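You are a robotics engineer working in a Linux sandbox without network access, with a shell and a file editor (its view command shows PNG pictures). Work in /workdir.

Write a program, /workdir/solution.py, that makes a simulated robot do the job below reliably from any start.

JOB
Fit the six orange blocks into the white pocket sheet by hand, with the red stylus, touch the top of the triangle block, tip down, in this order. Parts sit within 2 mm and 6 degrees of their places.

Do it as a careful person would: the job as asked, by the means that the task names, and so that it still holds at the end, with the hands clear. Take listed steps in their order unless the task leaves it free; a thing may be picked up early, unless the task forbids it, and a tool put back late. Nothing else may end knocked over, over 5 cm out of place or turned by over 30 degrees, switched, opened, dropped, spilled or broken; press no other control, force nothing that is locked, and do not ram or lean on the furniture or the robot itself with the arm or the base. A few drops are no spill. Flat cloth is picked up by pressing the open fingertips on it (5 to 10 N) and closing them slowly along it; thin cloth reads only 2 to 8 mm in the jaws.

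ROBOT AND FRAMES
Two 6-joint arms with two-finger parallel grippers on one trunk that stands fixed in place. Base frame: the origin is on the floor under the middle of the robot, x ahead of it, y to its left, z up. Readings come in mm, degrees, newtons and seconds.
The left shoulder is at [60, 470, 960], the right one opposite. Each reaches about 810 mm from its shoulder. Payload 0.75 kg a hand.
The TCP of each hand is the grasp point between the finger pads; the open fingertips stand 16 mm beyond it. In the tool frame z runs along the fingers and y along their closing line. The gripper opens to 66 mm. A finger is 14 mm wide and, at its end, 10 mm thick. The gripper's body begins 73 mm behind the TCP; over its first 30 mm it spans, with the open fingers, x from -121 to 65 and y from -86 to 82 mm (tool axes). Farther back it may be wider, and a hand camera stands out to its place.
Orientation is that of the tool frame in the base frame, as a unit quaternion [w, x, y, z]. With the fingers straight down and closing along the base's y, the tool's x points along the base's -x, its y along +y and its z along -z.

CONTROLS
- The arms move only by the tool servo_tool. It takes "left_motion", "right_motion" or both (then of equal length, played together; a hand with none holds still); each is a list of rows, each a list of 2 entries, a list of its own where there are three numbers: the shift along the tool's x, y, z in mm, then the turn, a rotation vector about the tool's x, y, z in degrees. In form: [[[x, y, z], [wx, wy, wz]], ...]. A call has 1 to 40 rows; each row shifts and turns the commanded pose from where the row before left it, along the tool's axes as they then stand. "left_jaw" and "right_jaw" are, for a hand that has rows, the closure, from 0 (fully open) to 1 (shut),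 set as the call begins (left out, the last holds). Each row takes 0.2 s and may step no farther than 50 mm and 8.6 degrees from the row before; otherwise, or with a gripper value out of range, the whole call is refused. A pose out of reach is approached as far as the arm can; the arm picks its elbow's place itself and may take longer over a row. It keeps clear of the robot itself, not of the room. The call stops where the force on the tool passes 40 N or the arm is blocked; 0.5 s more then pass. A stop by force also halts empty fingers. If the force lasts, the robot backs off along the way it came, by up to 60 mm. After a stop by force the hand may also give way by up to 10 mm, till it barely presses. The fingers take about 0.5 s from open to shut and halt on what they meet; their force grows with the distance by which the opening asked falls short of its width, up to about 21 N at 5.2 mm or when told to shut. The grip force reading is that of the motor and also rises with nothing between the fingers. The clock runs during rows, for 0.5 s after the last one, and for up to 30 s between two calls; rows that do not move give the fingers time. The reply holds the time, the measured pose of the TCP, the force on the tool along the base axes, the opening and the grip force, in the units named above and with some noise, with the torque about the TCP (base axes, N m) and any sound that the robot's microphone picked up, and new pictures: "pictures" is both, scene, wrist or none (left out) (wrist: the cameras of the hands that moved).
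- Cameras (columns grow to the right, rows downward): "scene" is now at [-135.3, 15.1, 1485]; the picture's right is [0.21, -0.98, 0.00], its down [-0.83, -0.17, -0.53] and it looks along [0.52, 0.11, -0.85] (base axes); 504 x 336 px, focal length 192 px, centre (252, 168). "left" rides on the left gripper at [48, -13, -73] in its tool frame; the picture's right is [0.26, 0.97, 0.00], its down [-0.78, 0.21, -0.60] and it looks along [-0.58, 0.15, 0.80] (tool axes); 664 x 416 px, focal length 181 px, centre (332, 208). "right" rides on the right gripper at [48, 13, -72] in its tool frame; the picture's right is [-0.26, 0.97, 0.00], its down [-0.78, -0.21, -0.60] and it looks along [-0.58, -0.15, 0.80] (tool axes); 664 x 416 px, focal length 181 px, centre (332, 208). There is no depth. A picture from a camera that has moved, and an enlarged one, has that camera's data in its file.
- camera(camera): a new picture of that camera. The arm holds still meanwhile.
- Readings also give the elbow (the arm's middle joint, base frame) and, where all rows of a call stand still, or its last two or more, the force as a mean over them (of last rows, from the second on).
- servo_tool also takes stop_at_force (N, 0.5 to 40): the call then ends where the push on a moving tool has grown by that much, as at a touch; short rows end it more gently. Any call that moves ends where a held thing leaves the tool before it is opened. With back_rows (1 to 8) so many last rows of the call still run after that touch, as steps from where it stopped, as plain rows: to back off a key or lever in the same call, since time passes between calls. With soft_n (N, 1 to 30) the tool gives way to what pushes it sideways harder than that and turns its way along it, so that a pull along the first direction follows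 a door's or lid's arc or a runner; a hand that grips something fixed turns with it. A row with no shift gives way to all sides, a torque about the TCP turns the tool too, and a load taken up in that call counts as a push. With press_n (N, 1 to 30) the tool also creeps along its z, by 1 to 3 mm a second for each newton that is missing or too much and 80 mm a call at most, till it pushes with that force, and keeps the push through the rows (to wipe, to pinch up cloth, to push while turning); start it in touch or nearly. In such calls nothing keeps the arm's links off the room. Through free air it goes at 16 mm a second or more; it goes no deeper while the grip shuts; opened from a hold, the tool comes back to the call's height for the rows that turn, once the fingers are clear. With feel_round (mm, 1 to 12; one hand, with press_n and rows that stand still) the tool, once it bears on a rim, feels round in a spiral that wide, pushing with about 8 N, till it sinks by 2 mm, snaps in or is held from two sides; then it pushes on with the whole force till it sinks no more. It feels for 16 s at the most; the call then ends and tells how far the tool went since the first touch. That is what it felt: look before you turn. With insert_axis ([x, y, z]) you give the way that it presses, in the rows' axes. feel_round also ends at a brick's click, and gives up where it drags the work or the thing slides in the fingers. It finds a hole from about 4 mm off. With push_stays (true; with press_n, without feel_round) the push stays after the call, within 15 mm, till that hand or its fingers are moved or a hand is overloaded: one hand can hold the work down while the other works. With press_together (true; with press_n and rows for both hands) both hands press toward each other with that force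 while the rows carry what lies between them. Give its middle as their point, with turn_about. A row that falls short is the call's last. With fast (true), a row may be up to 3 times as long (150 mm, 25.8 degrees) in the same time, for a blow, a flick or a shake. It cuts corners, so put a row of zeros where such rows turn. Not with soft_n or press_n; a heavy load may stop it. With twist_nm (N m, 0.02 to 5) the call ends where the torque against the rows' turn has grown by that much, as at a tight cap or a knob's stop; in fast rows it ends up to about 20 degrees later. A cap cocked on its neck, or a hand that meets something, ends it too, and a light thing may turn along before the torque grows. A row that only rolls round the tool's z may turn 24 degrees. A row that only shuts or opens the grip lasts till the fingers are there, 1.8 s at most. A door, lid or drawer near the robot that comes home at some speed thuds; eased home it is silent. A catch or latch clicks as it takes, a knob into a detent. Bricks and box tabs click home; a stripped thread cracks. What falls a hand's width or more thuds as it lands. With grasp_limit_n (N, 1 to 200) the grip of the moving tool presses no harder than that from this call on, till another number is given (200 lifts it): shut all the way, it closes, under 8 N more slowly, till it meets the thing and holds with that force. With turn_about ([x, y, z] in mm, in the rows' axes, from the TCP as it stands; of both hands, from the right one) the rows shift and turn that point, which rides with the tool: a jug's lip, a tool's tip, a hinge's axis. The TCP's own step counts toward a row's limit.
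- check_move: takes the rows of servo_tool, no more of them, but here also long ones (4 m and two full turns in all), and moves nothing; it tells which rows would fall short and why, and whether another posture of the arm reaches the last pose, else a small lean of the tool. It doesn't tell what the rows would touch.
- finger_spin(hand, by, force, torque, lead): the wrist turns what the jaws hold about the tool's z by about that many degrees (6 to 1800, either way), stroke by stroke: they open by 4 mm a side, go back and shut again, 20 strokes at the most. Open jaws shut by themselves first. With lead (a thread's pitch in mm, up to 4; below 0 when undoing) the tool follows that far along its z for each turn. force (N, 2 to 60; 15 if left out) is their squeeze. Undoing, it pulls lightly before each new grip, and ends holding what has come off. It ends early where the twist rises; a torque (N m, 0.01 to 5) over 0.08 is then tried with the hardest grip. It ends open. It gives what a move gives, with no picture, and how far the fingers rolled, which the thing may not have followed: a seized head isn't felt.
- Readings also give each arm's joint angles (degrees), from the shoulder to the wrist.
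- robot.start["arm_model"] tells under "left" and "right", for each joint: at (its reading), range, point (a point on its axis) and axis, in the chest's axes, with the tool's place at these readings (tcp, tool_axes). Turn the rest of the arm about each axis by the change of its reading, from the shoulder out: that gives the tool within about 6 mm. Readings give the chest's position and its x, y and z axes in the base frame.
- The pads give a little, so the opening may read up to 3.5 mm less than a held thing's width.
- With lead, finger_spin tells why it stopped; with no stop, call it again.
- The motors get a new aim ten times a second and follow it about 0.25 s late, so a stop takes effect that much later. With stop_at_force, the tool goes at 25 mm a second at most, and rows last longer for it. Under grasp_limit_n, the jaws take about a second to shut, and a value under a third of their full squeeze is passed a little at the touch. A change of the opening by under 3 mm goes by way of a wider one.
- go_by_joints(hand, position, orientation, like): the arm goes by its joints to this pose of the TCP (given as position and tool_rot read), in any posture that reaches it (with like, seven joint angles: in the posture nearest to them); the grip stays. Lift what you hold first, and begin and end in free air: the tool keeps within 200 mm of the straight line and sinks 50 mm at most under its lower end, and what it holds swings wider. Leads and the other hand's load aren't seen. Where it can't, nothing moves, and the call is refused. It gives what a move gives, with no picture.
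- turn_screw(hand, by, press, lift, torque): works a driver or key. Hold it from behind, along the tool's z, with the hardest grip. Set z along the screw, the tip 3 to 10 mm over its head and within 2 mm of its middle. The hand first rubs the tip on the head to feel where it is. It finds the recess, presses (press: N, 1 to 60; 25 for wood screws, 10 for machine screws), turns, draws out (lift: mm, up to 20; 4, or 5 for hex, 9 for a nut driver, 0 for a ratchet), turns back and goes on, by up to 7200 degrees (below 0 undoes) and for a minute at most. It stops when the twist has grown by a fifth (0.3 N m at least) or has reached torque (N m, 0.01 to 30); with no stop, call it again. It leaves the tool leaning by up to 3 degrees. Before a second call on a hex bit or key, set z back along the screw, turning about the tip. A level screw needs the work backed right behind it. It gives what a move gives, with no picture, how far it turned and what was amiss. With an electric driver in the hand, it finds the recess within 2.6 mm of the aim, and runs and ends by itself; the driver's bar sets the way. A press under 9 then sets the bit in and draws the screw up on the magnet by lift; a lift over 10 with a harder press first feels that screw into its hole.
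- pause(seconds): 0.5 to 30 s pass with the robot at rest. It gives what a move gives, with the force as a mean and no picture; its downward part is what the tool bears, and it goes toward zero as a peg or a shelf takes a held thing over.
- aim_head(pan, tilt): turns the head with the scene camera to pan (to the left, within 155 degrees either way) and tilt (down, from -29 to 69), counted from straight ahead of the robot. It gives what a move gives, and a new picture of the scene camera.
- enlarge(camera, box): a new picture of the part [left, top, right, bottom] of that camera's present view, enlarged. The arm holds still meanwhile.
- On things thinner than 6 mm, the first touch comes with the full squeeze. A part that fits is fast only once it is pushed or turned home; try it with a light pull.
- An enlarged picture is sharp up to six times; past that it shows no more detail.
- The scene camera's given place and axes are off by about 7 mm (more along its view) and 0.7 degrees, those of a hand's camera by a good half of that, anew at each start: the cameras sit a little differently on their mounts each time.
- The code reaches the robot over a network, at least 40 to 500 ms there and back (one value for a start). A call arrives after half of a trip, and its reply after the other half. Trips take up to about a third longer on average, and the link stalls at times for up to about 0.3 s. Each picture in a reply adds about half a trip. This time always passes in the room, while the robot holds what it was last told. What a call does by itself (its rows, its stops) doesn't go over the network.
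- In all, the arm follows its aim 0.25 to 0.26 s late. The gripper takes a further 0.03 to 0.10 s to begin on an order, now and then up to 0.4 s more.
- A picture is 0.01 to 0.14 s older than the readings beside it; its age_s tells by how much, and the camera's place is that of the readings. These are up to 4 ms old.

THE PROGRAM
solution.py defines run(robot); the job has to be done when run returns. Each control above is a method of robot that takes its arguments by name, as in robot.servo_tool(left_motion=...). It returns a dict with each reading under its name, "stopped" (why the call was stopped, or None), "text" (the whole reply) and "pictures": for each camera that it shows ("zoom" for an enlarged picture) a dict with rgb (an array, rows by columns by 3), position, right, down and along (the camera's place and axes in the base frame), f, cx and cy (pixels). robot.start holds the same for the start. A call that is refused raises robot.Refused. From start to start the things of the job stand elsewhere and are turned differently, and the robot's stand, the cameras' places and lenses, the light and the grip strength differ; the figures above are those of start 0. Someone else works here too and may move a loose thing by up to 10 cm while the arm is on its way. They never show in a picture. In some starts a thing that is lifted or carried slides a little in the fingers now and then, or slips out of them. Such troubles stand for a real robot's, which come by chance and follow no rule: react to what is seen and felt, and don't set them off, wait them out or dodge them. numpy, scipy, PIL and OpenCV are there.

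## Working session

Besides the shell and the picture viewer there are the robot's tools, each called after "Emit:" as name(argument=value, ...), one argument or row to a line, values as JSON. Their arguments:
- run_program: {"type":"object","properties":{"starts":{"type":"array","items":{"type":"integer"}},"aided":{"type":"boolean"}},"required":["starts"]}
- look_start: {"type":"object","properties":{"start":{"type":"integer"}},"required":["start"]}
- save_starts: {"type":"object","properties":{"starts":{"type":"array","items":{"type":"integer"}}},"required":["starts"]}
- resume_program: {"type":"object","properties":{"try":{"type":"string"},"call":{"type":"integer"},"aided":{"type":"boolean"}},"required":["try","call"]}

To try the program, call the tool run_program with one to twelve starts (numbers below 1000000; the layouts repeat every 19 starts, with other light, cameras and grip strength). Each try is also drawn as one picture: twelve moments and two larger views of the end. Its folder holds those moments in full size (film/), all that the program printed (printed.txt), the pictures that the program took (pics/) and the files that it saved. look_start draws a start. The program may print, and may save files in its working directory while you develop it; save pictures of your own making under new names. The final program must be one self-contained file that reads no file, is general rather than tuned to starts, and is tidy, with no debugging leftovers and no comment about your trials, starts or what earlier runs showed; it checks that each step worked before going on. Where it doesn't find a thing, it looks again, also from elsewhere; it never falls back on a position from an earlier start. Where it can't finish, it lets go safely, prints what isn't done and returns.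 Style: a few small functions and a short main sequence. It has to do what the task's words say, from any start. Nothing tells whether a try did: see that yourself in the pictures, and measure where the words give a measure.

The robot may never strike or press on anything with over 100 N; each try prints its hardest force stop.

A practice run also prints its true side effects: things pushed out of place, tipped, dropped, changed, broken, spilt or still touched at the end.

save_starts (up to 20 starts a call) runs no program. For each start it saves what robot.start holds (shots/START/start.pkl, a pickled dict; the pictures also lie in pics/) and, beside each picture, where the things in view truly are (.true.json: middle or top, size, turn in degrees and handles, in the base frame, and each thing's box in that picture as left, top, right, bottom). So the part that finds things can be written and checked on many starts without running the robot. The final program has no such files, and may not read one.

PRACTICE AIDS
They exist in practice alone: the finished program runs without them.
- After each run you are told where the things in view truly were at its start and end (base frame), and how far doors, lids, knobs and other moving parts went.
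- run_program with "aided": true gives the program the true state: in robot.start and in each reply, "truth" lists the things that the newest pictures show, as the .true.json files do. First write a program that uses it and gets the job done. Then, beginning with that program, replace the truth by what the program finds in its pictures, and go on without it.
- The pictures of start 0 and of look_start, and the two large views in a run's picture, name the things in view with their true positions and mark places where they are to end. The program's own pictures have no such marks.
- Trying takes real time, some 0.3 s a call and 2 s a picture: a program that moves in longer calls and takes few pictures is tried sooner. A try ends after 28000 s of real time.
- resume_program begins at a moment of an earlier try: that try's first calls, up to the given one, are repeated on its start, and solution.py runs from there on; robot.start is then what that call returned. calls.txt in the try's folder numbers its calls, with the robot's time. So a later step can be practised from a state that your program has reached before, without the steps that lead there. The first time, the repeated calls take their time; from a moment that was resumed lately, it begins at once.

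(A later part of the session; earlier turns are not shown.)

```bash
cd /workdir; ls; ls dev tmp | head -120; cat dev/build.sh
```

```text
__pycache__
dev
dev_015
dev_016
dev_027
dev_031
dev_034
dev_038
dev_039
dev_041
pics
runs
shots
solution.py
start0
tmp
dev:
__pycache__
base.py
build.sh
harness.py
kin.py
mk_drop.sh
p1_geometry.py
p2_vision.py
p3_arm.py
p4_survey.py
p5_plan.py
p6_skills.py
replay.py
t_askew.py
t_body.py
t_drop.py
t_drop2.py
t_funnel.py
t_pad.py
t_tip.py
t_tmp.py
vis0.py
x1.py

tmp:
a.png
all_left.png
all_scene.png
an1.py
an2.py
an3.py
an5.py
an6.py
b.png
b1.py
b1.txt
b2.py
b3.py
b4.py
b5.py
b6.py
b7.py
b8.py
b9.py
bias.pkl
bias.py
bias2.py
bias3.py
bulge_027_start7.pkl
bulge_027_start8.pkl
c.py
cal1.pkl
cal1.py
cal2.py
cal3.pkl
cal3.py
cal4.py
creep.py
draw
draw0
draw13
draw19
draw4
draw5
draw9
e1.py
e2.py
e3.py
e4.py
e5.py
e6.py
e7.py
e8.py
e9.py
final_a.py
g.py
h.py
j1.py
j2.py
k1.py
k10.pkl
k10.py
k11.py
k12.py
k13.py
k14.py
k15.py
k16.py
k16a.txt
k16b.txt
k2.py
k3.py
k4.py
k4a.txt
k4b.txt
k4c.txt
k4d.txt
k5.py
k6.py
k7.py
k7.txt
k8.py
k9.py
k9a.txt
k9b.txt
lib.py
m.py
newsol.py
o1.py
o1.txt
o2.txt
old_solution.py
p0.png
p4.png
patch.py
post.pkl
r.txt
r0.txt
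r13.txt
#!/bin/bash
cd /workdir/dev
if [ "$1" = final ]; then cat p[1-6]_*.py | grep -v '#D$' > ../solution.py
else cat p[1-6]_*.py $1 harness.py > ../solution.py; fi
python3 -m py_compile ../solution.py && wc -l ../solution.py
```

```bash
cd /workdir; cat dev/p5_plan.py
```

```text
# ---------------------------------------------------------------- planning

# The gripper's rail, camera, bracket and wrist, as points in the tool frame.
BODY = np.vstack([lattice((-24, 24), (-80, 80), (-101, -73)),
                  lattice((-36, 36), (-42, 42), (-101, -73)),
                  lattice((37, 65), (-27, 27), (-86, -60)),
                  lattice((-121, -51), (-26, 26), (-136, -80)),
                  lattice((-35, 35), (-35, 35), (-200, -115), 24)])
MARGINS = (0.5, 2, 3.5, 5, 8, 16)
GRIP_HEIGHT = POCKET_DEPTH + 3
# How high a block may stand that is on its side, or that is not made out.
TIPPED_HEIGHT = 45
# A block that stands on a side is set down like this: leaning so far on one edge that it falls flat.
LEANING = frame((0, 15, 1), (40 * DEG, 0, 0)) @ flat(0, BLOCK_HEIGHT / 2, 0)
# A hand that is tilted farther than this from the vertical does not see the sheet under it.
BLIND_TILT = 72 * DEG
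# How many degrees the hand is tilted and turned askew, and how much higher than usual it grips.
EASY_LEANS = [(tilt, 0, 0) for tilt in range(-8, 33, 8)]
BOLD_LEANS = [(tilt, askew, higher) for tilt in range(-16, 49, 8) for askew in (0, -10, 10)
              for higher in (-4.5, 0, 2.5) if higher + abs(tilt) / 8 <= 5]
# The stages of planning: the leans, whether by a relay, and the cost that is low enough to stop at.
STAGES = [(EASY_LEANS, False, 6), (EASY_LEANS, True, 16), (BOLD_LEANS, False, 16), (BOLD_LEANS, True, np.inf)]

# A grasp: the tool's pose in the thing's frame, the thing's width in the jaws, and a cost.
Grasp = namedtuple("Grasp", "arm pose width cost")
# A transfer: take the thing with this grasp and opening, and bring it to this pose.
# If it is relayed, the thing only waits there for another grasp.
Transfer = namedtuple("Transfer", "cost name grasp opening target relayed")
# An attempt that was made at a thing: with which arm, and the tool's pose at the grasp.
Attempt = namedtuple("Attempt", "name arm tool")


def finger_points(gap, spare=0):
    """Points that the fingers pass between this gap and one that is wider by the spare.
    They are 14 by 10 mm at their ends and widen farther back."""
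    layers = []
    for back in (0, 4, 8, 13, 19, 26, 34, 44, 55, 70, 85):
        taper = min(back, 55)
        xs = np.linspace(min(-7, -3.5 - 0.36 * taper), 7 + 0.48 * taper, 4)
        ys = gap / 2 + np.linspace(0, spare / 2 + max(10, 4 + 0.43 * taper), 4)
        layers += itertools.product(xs, np.r_[ys, -ys], [16 - back])
    return np.array(layers)


def obstacles(room, without):
    """Everything to keep clear of: its pose, its outline and its height above the table."""
    things = [(np.eye(4), ROBOT_PLATE, ROBOT_PLATE_TOP - min(room.table, USUAL_TABLE_HEIGHT)),
              (room.sheet, SHEET, SHEET_HEIGHT), *((room.case, *part) for part in KEEP_OUT)]
    things += [(frame(middle), arc(radius + 3, 12), TIPPED_HEIGHT)
               for middle, radius in room.strays if room.vacant(middle)]
    if room.tray is not None:
        things += [(room.tray, TRAY, TRAY_FLOOR)] + [(room.tray, side, TRAY_RIM) for side in TRAY_SIDES]
    if room.stand is not None:
        things.append((room.stand, arc(STAND_RADIUS + 1, 12), STAND_FLOOR))
        things.append((room.stand, arc(TUBE_RADIUS + 1, 12), STAND_FLOOR + TUBE_HEIGHT))
        if without != "stylus":
            things.append((room.stand, arc(BORE_RADIUS + 2, 12), STAND_FLOOR + STYLUS_LENGTH))
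    for name, pose in room.blocks().items():
        outline, height = SHAPES[name].outline, BLOCK_HEIGHT
        if name in room.tipped:
            outline, height = rectangle(50, BLOCK_HEIGHT), TIPPED_HEIGHT
        if name != without:
            things.append((pose, outline, pose[2, 3] + height - room.table))
    return things


class Ground:
    """Height maps of the obstacles, one for each margin by which they are widened."""

    def __init__(self, room, without=None, tallest=255):
        self.origin, self.attempts = np.array([0, -700, room.table]), room.attempts
        self.lift = 55 if without == "stylus" else 25
        self.maps = {margin: np.zeros((1400, 1000), np.uint8) for margin in MARGINS}
        things = [thing for thing in obstacles(room, without) if thing[2] <= tallest]
        for pose, outline, height in sorted(things, key=lambda thing: thing[2]):
            for margin, heights in self.maps.items():
                corners = carry(pose, at_height(grown(outline, margin), 0)) - self.origin
                cv2.fillConvexPoly(heights, np.int32(corners[:, :2].round()), round(height))

    def headroom(self, poses, points, margin):
        """For each pose, the least height of these points above what is under them."""
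        x, y, z = np.moveaxis(poses[:, :3, :3] @ points.T + (poses[:, :3, 3] - self.origin)[..., None], 1, 0)
        return (z - self.maps[margin][np.int32(y + 0.5).clip(0, 1399), np.int32(x + 0.5).clip(0, 999)]).min(1)

    def resting(self, stylus):
        """The pose of a stylus that lies at about this one, as low as the ground lets it."""
        x, y, _ = stylus[:3, 2]
        base = flat(*carry(stylus, [0, 0, STYLUS_LENGTH / 2]), np.arctan2(y, x))
        poses = np.array([base @ about_y(slope * DEG) @ LYING for slope in range(-20, 21)])
        heights = self.headroom(poses, lattice((0, 0), (0, 0), (0, STYLUS_LENGTH), 2), 0.5)
        return raised(poses[heights.argmax()], STYLUS_WIDTH / 2 - heights.max())

    def repeats(self, grasp, pose):
        """A cost for grasps like those tried at the same place before, so that others get their turn."""
        gaps = [twist(inv(tool) @ pose @ grasp.pose) for _, arm, tool in self.attempts if arm is grasp.arm]
        return 3 * sum(norm(gap[:3]) < 10 and norm(gap[3:]) < 12 * DEG for gap in gaps)

    def costs(self, grasp, poses, spare):
        """How awkward a grasp is on a thing at these poses; infinite out of reach or in a clash."""
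        tools, arm = np.reshape(poses, (-1, 4, 4)) @ grasp.pose, grasp.arm
        costs = np.full(len(tools), np.inf)
        fine = arm.reaches(tools) & arm.reaches(raised(tools, self.lift))
        if fine.any():
            tools, fingers = tools[fine], finger_points(grasp.width, spare)
            clashes = np.array([self.headroom(tools, fingers, margin) < 0.7 for margin in MARGINS[:4]])
            _, _, elbow, _, bend, spin = arm.posture(tools).T / DEG
            awkward = ((35 - elbow).clip(0) / 8) ** 2 + ((28 - bend).clip(0) / 8) ** 2 + abs(spin) / 200
            blocked = clashes[0] | (self.headroom(tools, BODY, 8) < 8)
            costs[fine] = np.where(blocked, np.inf, grasp.cost + awkward + 1.5 * clashes.sum(0))
        return costs


def block_grasps(name, arms, leans):
    """Grasps along each grip line, with the hand tilted about that line."""
    shape, grasps = SHAPES[name], []
    lines = [(angle, 0) for angle in shape.firm_grips] + [(angle, 6) for angle in shape.corner_grips]
    for (angle, cost), flip in itertools.product(lines, (-90, 90)):
        turn = flat(0, 0, 0, (angle + flip) * DEG)
        x, y, _ = carry(inv(turn), at_height(shape.outline, 0)).T
        contacts = x[y > y.max() - 0.1], x[y < y.min() + 0.1]
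        middle = (max(map(min, contacts)) + min(map(max, contacts))) / 2
        for arm, (tilt, askew, higher) in itertools.product(arms, leans):
            height = GRIP_HEIGHT + higher + 7 * abs(np.sin(tilt * DEG))
            tips = flat(middle, (y.max() + y.min()) / 2, height, askew * DEG)
            pose = turn @ tips @ pointing(tilt * DEG) @ frame(-PAD_END)
            grasps.append(Grasp(arm, pose, np.ptp(y), cost + higher + (tilt / 16) ** 2 + abs(askew) / 2))
    return grasps


def stylus_holds(standing):
    """Tilt to the stylus's axis, height along it, how far the fingertips pass the axis, and a cost."""
    if standing:
        return [(tilt, height, 8, ((tilt - 36) / 24) ** 2)
                for tilt in range(24, 77, 4) for height in range(48, 85, 12)]
    return [(tilt, height, min(4, (low - 7 * abs(np.cos(tilt * DEG))) / np.sin(tilt * DEG)),
             ((tilt - 72) / 24) ** 2 + 5.2 - low)
            for tilt in range(54, 127, 8) for height in range(24, 85, 12) for low in (5.2, 2.7)]


def stylus_grasps(room, ground):
    """Each hold twice: from the side that is easiest now, and from above as the stylus lies."""
    spins, grasps = turned(np.eye(4), 60), []
    for arm, (tilt, height, depth, cost) in itertools.product(room.arms, stylus_holds(upright(room.stylus))):
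        pose = frame((0, 0, height)) @ pointing(tilt * DEG) @ frame([0, 0, depth] - PAD_END)
        grasp = Grasp(arm, pose, STYLUS_WIDTH, cost + abs(height - 64) / 30)
        spin = spins[ground.costs(grasp, room.stylus @ spins, 7).argmin()]
        grasps += [grasp, grasp._replace(pose=spin @ pose)]
    return grasps


def taking(ground, grasp, pose):
    """The cost of taking a thing with this grasp, and the opening to do it with."""
    cost, spare = min((ground.costs(grasp, pose, 14)[0], 14), (ground.costs(grasp, pose, 7)[0] + 2, 7))
    return cost + ground.repeats(grasp, pose), grasp.width + spare


def easiest(ground, grasp, poses, extra=0):
    """The least cost of setting a thing down at one of these poses, and that pose."""
    costs = ground.costs(grasp, poses, 10) + extra
    return costs.min(), poses[costs.argmin()]


def finishing(room, ground, name, grasp):
    """The cost of doing with a held thing what the job asks, and the pose to bring it to."""
    if name != "stylus":
        return easiest(ground, grasp, turned(room.pocket(name), SHAPES[name].folds))
    tops, slants = turned(raised(room.pocket("triangle"), BLOCK_HEIGHT), 60), np.array([0, 12, -12])
    tops = np.vstack([tops @ frame(turn=slant * DEG * grasp.pose[:3, 1]) for slant in slants])
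    blind = (tops @ grasp.pose)[:, 2, 2] > -np.cos(BLIND_TILT)
    cost, target = easiest(ground, grasp, tops, np.where(blind, np.inf, np.repeat(abs(slants) / 2, 60)))
    return cost + easiest(ground, grasp, turned(room.stand, 60))[0], target


def turned(pose, count):
    return np.array([pose @ flat(0, 0, 0, 2 * np.pi * k / count) for k in range(count)])


def free_spots(room, ground, outline):
    """Poses on the sheet's margins, beside it and on the tray where there is room for this outline."""
    spots = [room.sheet @ flat(x, y, 0) for x in (-35, 35) for y in (-78, 78)]
    spots += [room.sheet @ flat(-175, y, -SHEET_HEIGHT) for y in (-30, 30)]
    if room.tray is not None:
        spots += [room.tray @ frame(point) for point in lattice((-64, 64), (-39, 39), (TRAY_FLOOR,) * 2, 40)]
    spots = np.vstack([turned(spot, 18) for spot in spots])
    return spots[ground.headroom(spots, around(at_height(outline, 0), 4)[0], 8) > -2]


def cheapest(options):
    return min((option for option in options if option and option.cost < np.inf),
               key=lambda option: option.cost, default=None)


def onward_costs(room, ground, name, grasps, spots):
    """For each spot, the cost of letting a thing wait there and finishing with a second grasp.
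    Where no such grasp will do, it may still be handed on once more."""
    finals = np.array([finishing(room, ground, name, grasp)[0] for grasp in grasps])
    costs = np.min([final + ground.costs(grasp, spots, 14).clip(0, 30)
                    for final, grasp in zip(finals, grasps) if final <= finals.min() + 4], axis=0)
    earlier = sum(attempt.name == name for attempt in room.attempts)
    return costs + norm((spots - room.sheet)[:, :2, 3], axis=1) / 500 + 4 * (1 + earlier)


def transfers(room, name, leans, relayed):
    """Ways to finish with a thing, or to bring it to a spot from where a second grasp can do that."""
    ground, pose = Ground(room, name), room.loose.get(name, room.stylus)
    grasps = stylus_grasps(room, ground) if name == "stylus" else block_grasps(name, room.arms, leans)
    if relayed:
        spots = (free_spots(room, ground, rectangle(STYLUS_LENGTH, 40)) @ LYING if name == "stylus"
                 else free_spots(room, ground, SHAPES[name].outline))
        if not len(spots):
            return
        onward = onward_costs(room, ground, name, grasps, spots)
        if name == "stylus":
            spots, onward = np.vstack([turned(spot, 20) for spot in spots]), np.repeat(onward, 20)
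    for grasp in grasps:
        cost, opening = taking(ground, grasp, pose)
        if cost < np.inf:
            rest, target = (easiest(ground, grasp, spots, onward) if relayed
                            else finishing(room, ground, name, grasp))
            yield Transfer(cost + rest, name, grasp, opening, target, relayed)


def topplings(room, name):
    """Ways to take a block that stands on a side by its faces, and to topple it at a low free spot."""
    ground, corners = Ground(room, name), room.corners(name)
    top = corners[corners[:, 2] > corners[:, 2].max() - 1].mean(0)
    spots = free_spots(room, ground, rectangle(48, 60))
    for arm, flip, tilt in itertools.product(room.arms, (0, np.pi), range(-16, 41, 8)):
        pose = flat(*top - [0, 0, 7], flip) @ pointing(tilt * DEG) @ frame(-PAD_END)
        grasp = Grasp(arm, pose, BLOCK_HEIGHT, (tilt / 16) ** 2)
        cost, opening = taking(ground, grasp, room.loose[name])
        if cost < np.inf and len(spots):
            rest, target = easiest(ground, grasp, spots @ LEANING, spots[:, 2, 3] - room.table)
            yield Transfer(cost + rest, name, grasp, opening, target, True)


def plan(room):
    """The easiest next transfer; relays and bold grasps are weighed only while nothing is easy."""
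    names, stages = [name for name in room.loose if name not in room.tipped], STAGES
    best = cheapest(option for name in room.tipped for option in topplings(room, name))
    if len(room.seated) == len(SHAPES) and room.stylus is not None:
        names, stages = ["stylus"], STAGES[:1 if upright(room.stylus) else 2]
    for leans, relayed, enough in stages:
        options = [option for name in names for option in transfers(room, name, leans, relayed)]
        best = cheapest(options + [best])
        if best and best.cost < enough:
            break
    if best is None:
        raise Trouble("nothing that is left can be seen and reached")
    return best
```

```bash
cd /workdir; cat dev/p6_skills.py
```

```text
# ---------------------------------------------------------------- moving and looking

def travel(arm, goal, ground):
    """Rise, cross and sink to a pose, going no higher than it takes to clear everything."""
    last = arm.posture(goal)
    way = np.array([arm.tool(between(arm.joints, last, share)) for share in np.linspace(0, 1, 60)])
    lack = 11 - ground.headroom(way, np.vstack([BODY, finger_points(arm.gap), arm.load]), 16)
    level = (way[:, 2, 3] + lack)[lack > 0].max(initial=0)
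    for pose in (arm.tool(), goal):
        if pose[2, 3] < level - 1:
            arm.move(raised(pose, level - pose[2, 3]))
    arm.move(goal)


def parking(arm):
    return frame(arm.shoulder + [250, 0, 70]) @ pointing(0)


def park(room, arm):
    travel(arm, parking(arm), Ground(room))
    arm.anchor()


def viewpoint(room, arm, place, height, turn):
    """A pose in reach from which the hand's camera sees a place on the table."""
    way = (place - arm.shoulder)[:2]
    x, y = arm.shoulder[:2] + way * min(1 - 60 / norm(way), 590 / norm(way))
    return flat(x, y, room.table + height, np.arctan2(way[1], way[0]) + turn * DEG) @ pointing(15 * DEG)


def see_fingertips(arm):
    """Find where the camera sits on the hand, from the fingertips before a light ground."""
    view = arm.look(carry(arm.tool(), FINGER_TIP + at_height(rectangle(60, arm.gap + 50), -10)))
    view.hidden[:] = 0
    model = fingers_model(arm.gap)
    guesses = [inv(arm.eye()) @ frame(FINGER_TIP + [0, 0, z]) for z in range(-12, 13, 2)]
    starts = [seen for _, seen in scan(view, relief(view, 25), model, guesses, 14, 0.5)[:2]]
    return arm.calibrate(view, model, lambda errors: inv(arm.eye(errors)) @ frame(FINGER_TIP), starts, 0.5)


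def see_sheet(room, arm, span=15):
    """Correct the arm's errors by the sheet, which is searched for within the span."""
    view = arm.look(carry(room.sheet, at_height(grown(SHEET, 5 + span / 2), 0)))
    view.hide_colour(np.minimum(view.orange, view.red))
    guesses = [inv(view.pose) @ room.sheet @ flat(0, 0, z * span / 4, yaw * DEG)
               for yaw in np.arange(-span / 5, span / 5 + 1, 1.5) for z in (-1, 0, 1)]
    starts = [None] + [seen for _, seen in scan(view, relief(view, 10), sheet_sketch, guesses, span, 2.0)[:2]]

    def seen_with(errors):
        return inv(arm.tool(errors=errors) @ arm.eye(errors)) @ room.sheet
    return arm.calibrate(view, sheet_model, seen_with, starts, 0.65)


def see_block(room, arm, name, pose, span):
    """Where a block that is expected near this pose lies, by the hand's camera."""
    view = arm.look(ball(raised(pose, 9)[:3, 3], 32 + span))
    guesses = [pose @ flat(0, 0, z * span / 3, yaw * DEG) for yaw in range(-12, 13, 4) for z in range(3)]
    share, found = match(view, view.orange, room.corners(name), guesses, span)
    log("  see %s %.2f" % (name, share), (found - pose)[:3, 3], twist(inv(pose) @ found)[3:] / DEG)  #D
    draw(view, solid(room.corners(name)), inv(view.pose) @ found, "blk")  #D
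    if share < 0.6:
        raise Trouble(f"the {name} block is not where it was seen")
    return found


def see_stand(arm, pose, span):
    """Where the stand is, by the hand's camera; if that does not make it out, the expected pose."""
    view = arm.look(np.vstack([ball(pose[:3, 3], 40 + span), ball(arm.tool()[:3, 3], 5)]))
    view.hide_colour(view.red)
    share, found = search(view, view.light, stand_model, pose, span, signed=False)
    log("  see stand %.2f" % share, (found - pose)[:3, 3])  #D
    draw(view, stand_model, inv(view.pose) @ found, "stand")  #D
    return found if share > 0.55 else pose


def see_stylus(arm, pose, span):
    """Where the stylus stands or lies, by the hand's camera."""
    view = arm.look(np.vstack([ball(end, 15 + span) for end in carry(pose, [(0, 0, 10), (0, 0, 95)])]))
    share, found = search(view, view.red, solid(stylus_corners(upright(pose))), pose, span)
    log("  see stylus %.2f" % share, (found - pose)[:3, 3], twist(inv(pose) @ found)[3:] / DEG)  #D
    draw(view, solid(stylus_corners(upright(pose))), inv(view.pose) @ found, "sty")  #D
    if share < 0.45:
        raise Trouble("the stylus is not where it was seen")
    return found


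def see_held(room, arm, name):
    """Find the thing between the fingers anew, since it may have slid."""
    corners = room.corners(name)
    view = arm.look(np.vstack([ball(point, 12) for point in carry(arm.tool() @ arm.held(), corners)]))
    for other, pose in room.blocks().items():
        if name not in (other, "stylus"):
            view.hide(pose, room.corners(other))
    image = view.red if name == "stylus" else view.orange
    starts = [inv(view.pose) @ raised(view.pose @ arm.in_view, -slide) for slide in (0, 4, 8)]
    best = fit_solid(view, image, corners, starts, (8, 40))
    log("  held %s %.2f gap %.1f" % (name, best.share, arm.gap), twist(inv(arm.in_view) @ best.seen) / [1, 1, 1, DEG, DEG, DEG])  #D
    draw(view, solid(corners), best.seen, "held")  #D
    if best.share < 0.55 or arm.gap < 6:
        raise Trouble(f"the {name} is not in the fingers")
    arm.hold(arm.eye() @ best.seen, corners)


def learn_errors(room, arm):
    """Learn the errors of the arm and of its camera's mount."""
    arm.grip(44)
    fingertips = sheets = 0
    for height, turn in ((170, 0), (150, 25), (150, -25), (190, 10), (140, -10)):
        travel(arm, viewpoint(room, arm, room.sheet[:3, 3], height, turn), Ground(room))
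        fingertips += see_fingertips(arm)
        sheets += see_sheet(room, arm, 60)
        if min(fingertips, sheets) >= 2:
            break
    park(room, arm)
    log("errors", arm.errors[:6] / DEG, arm.errors[6:12], arm.errors[12:] / DEG)  #D
    if not (fingertips and sheets):
        raise Trouble(f"the {arm.side} hand's camera does not make out its fingers and the sheet")


def look_out(room, place, height):
    """Search round a place with the camera of the nearer hand."""
    log("LOOKOUT", place)  #D
    arm = min(room.arms, key=lambda arm: norm(arm.shoulder - place))
    arm.grip(FULL_GAP)
    travel(arm, viewpoint(room, arm, place, height, 0), Ground(room))
    see_sheet(room, arm, 30)
    room.find_things(arm, arm.look())
    park(room, arm)


def look_round(room):
    """Survey the table with the head; look with the hands for what that does not show well."""
    room.survey()
    if room.stylus is not None and not upright(room.stylus):
        middle, room.stylus = carry(room.stylus, [0, 0, STYLUS_LENGTH / 2]), None
        tried(room, look_out, room, middle, 150)
    for y in (-100, 100, -350, 350):
        if not room.all_seen():
            tried(room, look_out, room, np.array([400, y, room.table]), 220)


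# ---------------------------------------------------------------- handling

def close_on(arm, grasp, pose, corners):
    """Sink from just above a thing and grip it."""
    goal = pose @ grasp.pose
    arm.sink(goal)
    above = (arm.tool() - goal)[2, 3]
    log("  sunk", (arm.tool() - goal)[:3, 3])  #D
    if above > 2:
        arm.sink(raised(goal, 0.5 - above))
        log("  sunk", (arm.tool() - goal)[:3, 3])  #D
    elif above < -2:
        arm.settle(goal, 1.5)
        log("  sunk", (arm.tool() - goal)[:3, 3])  #D
    if (arm.tool() - goal)[2, 3] > 3.5:
        raise Trouble("the fingers landed on something")
    arm.grip(0)
    log("  gripped gap %.1f of %.1f" % (arm.gap, grasp.width), (arm.tool() - goal)[:3, 3])  #D
    if not -6 < arm.gap - grasp.width < 1.5:
        raise Trouble("the fingers did not close as planned")
    arm.hold(inv(arm.tool()) @ pose, corners)
    arm.origin = arm.joints, arm.held()


def origin(arm):
    """The pose that the held thing was taken from."""
    joints, held = arm.origin
    return arm.tool(joints) @ held


def let_go(arm, grasp):
    arm.grip(max(arm.gap + 4, grasp.width + 10))
    arm.hold(None)
    arm.move(raised(arm.tool(), 30), 10)


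def bring(room, arm, name, target, height):
    travel(arm, raised(target, height) @ inv(arm.held()), Ground(room, name))


def hover(room, arm, name, target, height, within):
    """Hold the thing just over its place, by where it now lies in the fingers."""
    see_held(room, arm, name)
    arm.settle(raised(target, height) @ inv(arm.held()), within)


def hover_on_sheet(room, arm, name, target, height, within):
    if not (see_sheet(room, arm) or see_sheet(room, arm, 30)):
        raise Trouble("the sheet is not where it was seen")
    hover(room, arm, name, target, height, within)


def press(arm, target, depth):
    """Aim the held thing so far below its place; give how high above that place it comes to rest."""
    arm.sink(raised(target, -depth) @ inv(arm.held()))
    log("  pressed", depth, twist(inv(target) @ arm.tool() @ arm.held()) / [1, 1, 1, DEG, DEG, DEG])  #D
    return (arm.tool() @ arm.held() - target)[2, 3]


def take_block(room, transfer):
    name, grasp = transfer.name, transfer.grasp
    arm, pose = grasp.arm, room.loose[name]
    arm.grip(transfer.opening)
    travel(arm, raised(pose @ grasp.pose, 35), Ground(room))
    for span, within in ((18, 4), (5, 2)):
        pose = see_block(room, arm, name, pose, span)
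        arm.settle(raised(pose @ grasp.pose, 14), within)
    close_on(arm, grasp, pose, room.corners(name))
    see_held(room, arm, name)


def insert(room, arm, name, target):
    """Press the block into its pocket; where it stays on the rim, lift it and aim anew.
    From the second try on it need only be well inside the chamfer: once free, it slips in."""
    bring(room, arm, name, target, 28)
    hover_on_sheet(room, arm, name, target, POCKET_DEPTH + 6, 3)
    for low_enough in (3, 4.2, 4.2, 4.5, 4.5, 4.5):
        hover_on_sheet(room, arm, name, target, POCKET_DEPTH + 3.5, 1.0)
        if press(arm, target, 2.5) < low_enough:
            return
        arm.move(raised(target, POCKET_DEPTH + 7) @ inv(arm.held()), 5)
    raise Trouble(f"the {name} block does not go into its pocket")


def take_stylus(room, transfer):
    grasp, arm, pose = transfer.grasp, transfer.grasp.arm, room.stylus
    arm.grip(transfer.opening)
    travel(arm, raised(pose @ grasp.pose, 60), Ground(room))
    for span, height, within in ((18, 50, 3), (5, 12, 1.5)):
        pose = see_stylus(arm, pose, span)
        arm.settle(raised(pose @ grasp.pose, height), within)
    close_on(arm, grasp, pose, stylus_corners())
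    arm.move(raised(arm.tool(), TUBE_HEIGHT + 18), 5)
    see_held(room, arm, "stylus")
    # Unless it slid, its place in the fingers tells best where it stood.
    joints, gripped = arm.origin
    if norm((arm.held() - gripped)[:3, 3]) < 5:
        arm.origin = joints, arm.held()


def touch(room, arm, target):
    """Set the tip of the stylus on the triangle block: the arm stays behind its aim once it is there."""
    bring(room, arm, "stylus", target, 25)
    hover_on_sheet(room, arm, "stylus", target, 8, 2.5)
    for depth in (7, 10, 13):
        if press(arm, target, depth) + depth > 5:
            room.robot.pause(seconds=1)
            return
    raise Trouble("the stylus met nothing")


def put_back(room, arm, pose):
    """Set the stylus into the bore of its stand; where it stays on the rim, lift it and aim anew."""
    bring(room, arm, "stylus", pose, TUBE_HEIGHT + 25)
    pose = see_stand(arm, pose, 8)
    hover(room, arm, "stylus", pose, TUBE_HEIGHT + 14, 2.5)
    for shift in [(0, 0), *arc(4, 6)]:
        target = see_stand(arm, flat(*shift, 0) @ pose, 4)
        hover(room, arm, "stylus", target, TUBE_HEIGHT + 6, 1.5)
        if press(arm, raised(target, TUBE_HEIGHT - 12), 0) < 6 and press(arm, target, 2) < 15:
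            return
        arm.move(raised(target, TUBE_HEIGHT + 14) @ inv(arm.held()), 5)
    raise Trouble("the stylus does not go into its stand")


def use_stylus(room, grasp, target):
    if not room.touched:
        touch(room, grasp.arm, target)
        room.touched = True
    grasp = grasp._replace(pose=inv(grasp.arm.held()))
    _, home = easiest(Ground(room, "stylus"), grasp, turned(room.stand, 60))
    put_back(room, grasp.arm, origin(grasp.arm) if upright(room.stylus) else home)


def set_down(room, arm, name, target):
    bring(room, arm, name, target, 28)
    see_sheet(room, arm)
    hover(room, arm, name, target, 8, 2.5)
    press(arm, target, 3)


def topple(arm, target):
    """Open the fingers round a block that leans, and draw them away to the side where it falls."""
    arm.grip(BLOCK_HEIGHT + 10)
    arm.hold(None)
    arm.move(frame(target[:3, 2] * [50, 50, 10]) @ arm.tool(), 3)


def carry_out(room, transfer):
    name, arm, target = transfer.name, transfer.grasp.arm, transfer.target
    (take_stylus if name == "stylus" else take_block)(room, transfer)
    if transfer.relayed:
        set_down(room, arm, name, target)
    elif name == "stylus":
        use_stylus(room, transfer.grasp, target)
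    else:
        insert(room, arm, name, target)
    if name in room.tipped:
        topple(arm, target)
    if name != "stylus":
        room.loose[name] = target


def take_back(room, arm, name):
    """Set a thing that is still in the fingers down where it was taken from."""
    if len(arm.load) and arm.gap > 6:
        clear = TUBE_HEIGHT + 15 if name == "stylus" else 15
        bring(room, arm, name, origin(arm), clear + 10)
        arm.settle(raised(origin(arm), clear) @ inv(arm.held()), 2)
        press(arm, origin(arm), 1)


def tried(room, action, *arguments):
    """Whether a step went through; if not, say why."""
    try:
        action(*arguments)
    except (Trouble, room.robot.Refused, ValueError, cv2.error) as trouble:
        log("TROUBLE", trouble)  #D
        print("Trouble:", trouble)
        return False
    return True


# ---------------------------------------------------------------- the job

MOST_ATTEMPTS = 30


def get_ready(room):
    for arm in room.arms:
        arm.anchor()
        arm.move(parking(arm))
    room.survey()
    for arm in room.arms:
        learn_errors(room, arm)


def next_step(room):
    """Move the next block or, once all sit, use the stylus; end with the hand empty and parked."""
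    transfer = plan(room)
    arm, pose = transfer.grasp.arm, room.loose.get(transfer.name, room.stylus)
    log("  from", pose[:3, 3], pose[:3, 2], transfer.grasp.pose[:3, 3])  #D
    log("PLAN", transfer.name, arm.side, "cost %.1f tilt %.0f" % (transfer.cost, np.arccos(-transfer.grasp.pose[2, 2]) / DEG), transfer.target[:3, 3], "relay" * transfer.relayed)  #D
    room.attempts.append(Attempt(transfer.name, arm, pose @ transfer.grasp.pose))
    if not tried(room, carry_out, room, transfer):
        tried(room, take_back, room, arm, transfer.name)
    tried(room, let_go, arm, transfer.grasp)
    if not tried(room, park, room, arm):
        park(room, arm)


def do_job(room):
    get_ready(room)
    look_round(room)
    while room.undone() and len(room.attempts) < MOST_ATTEMPTS:
        next_step(room)
        look_round(room)


def run(robot):
    room = Room(robot, [Arm(robot, side) for side in ("left", "right")])
    tried(room, do_job, room)
    print("Not done: " + ", ".join(room.undone()) if room.undone() else "Done.")
```

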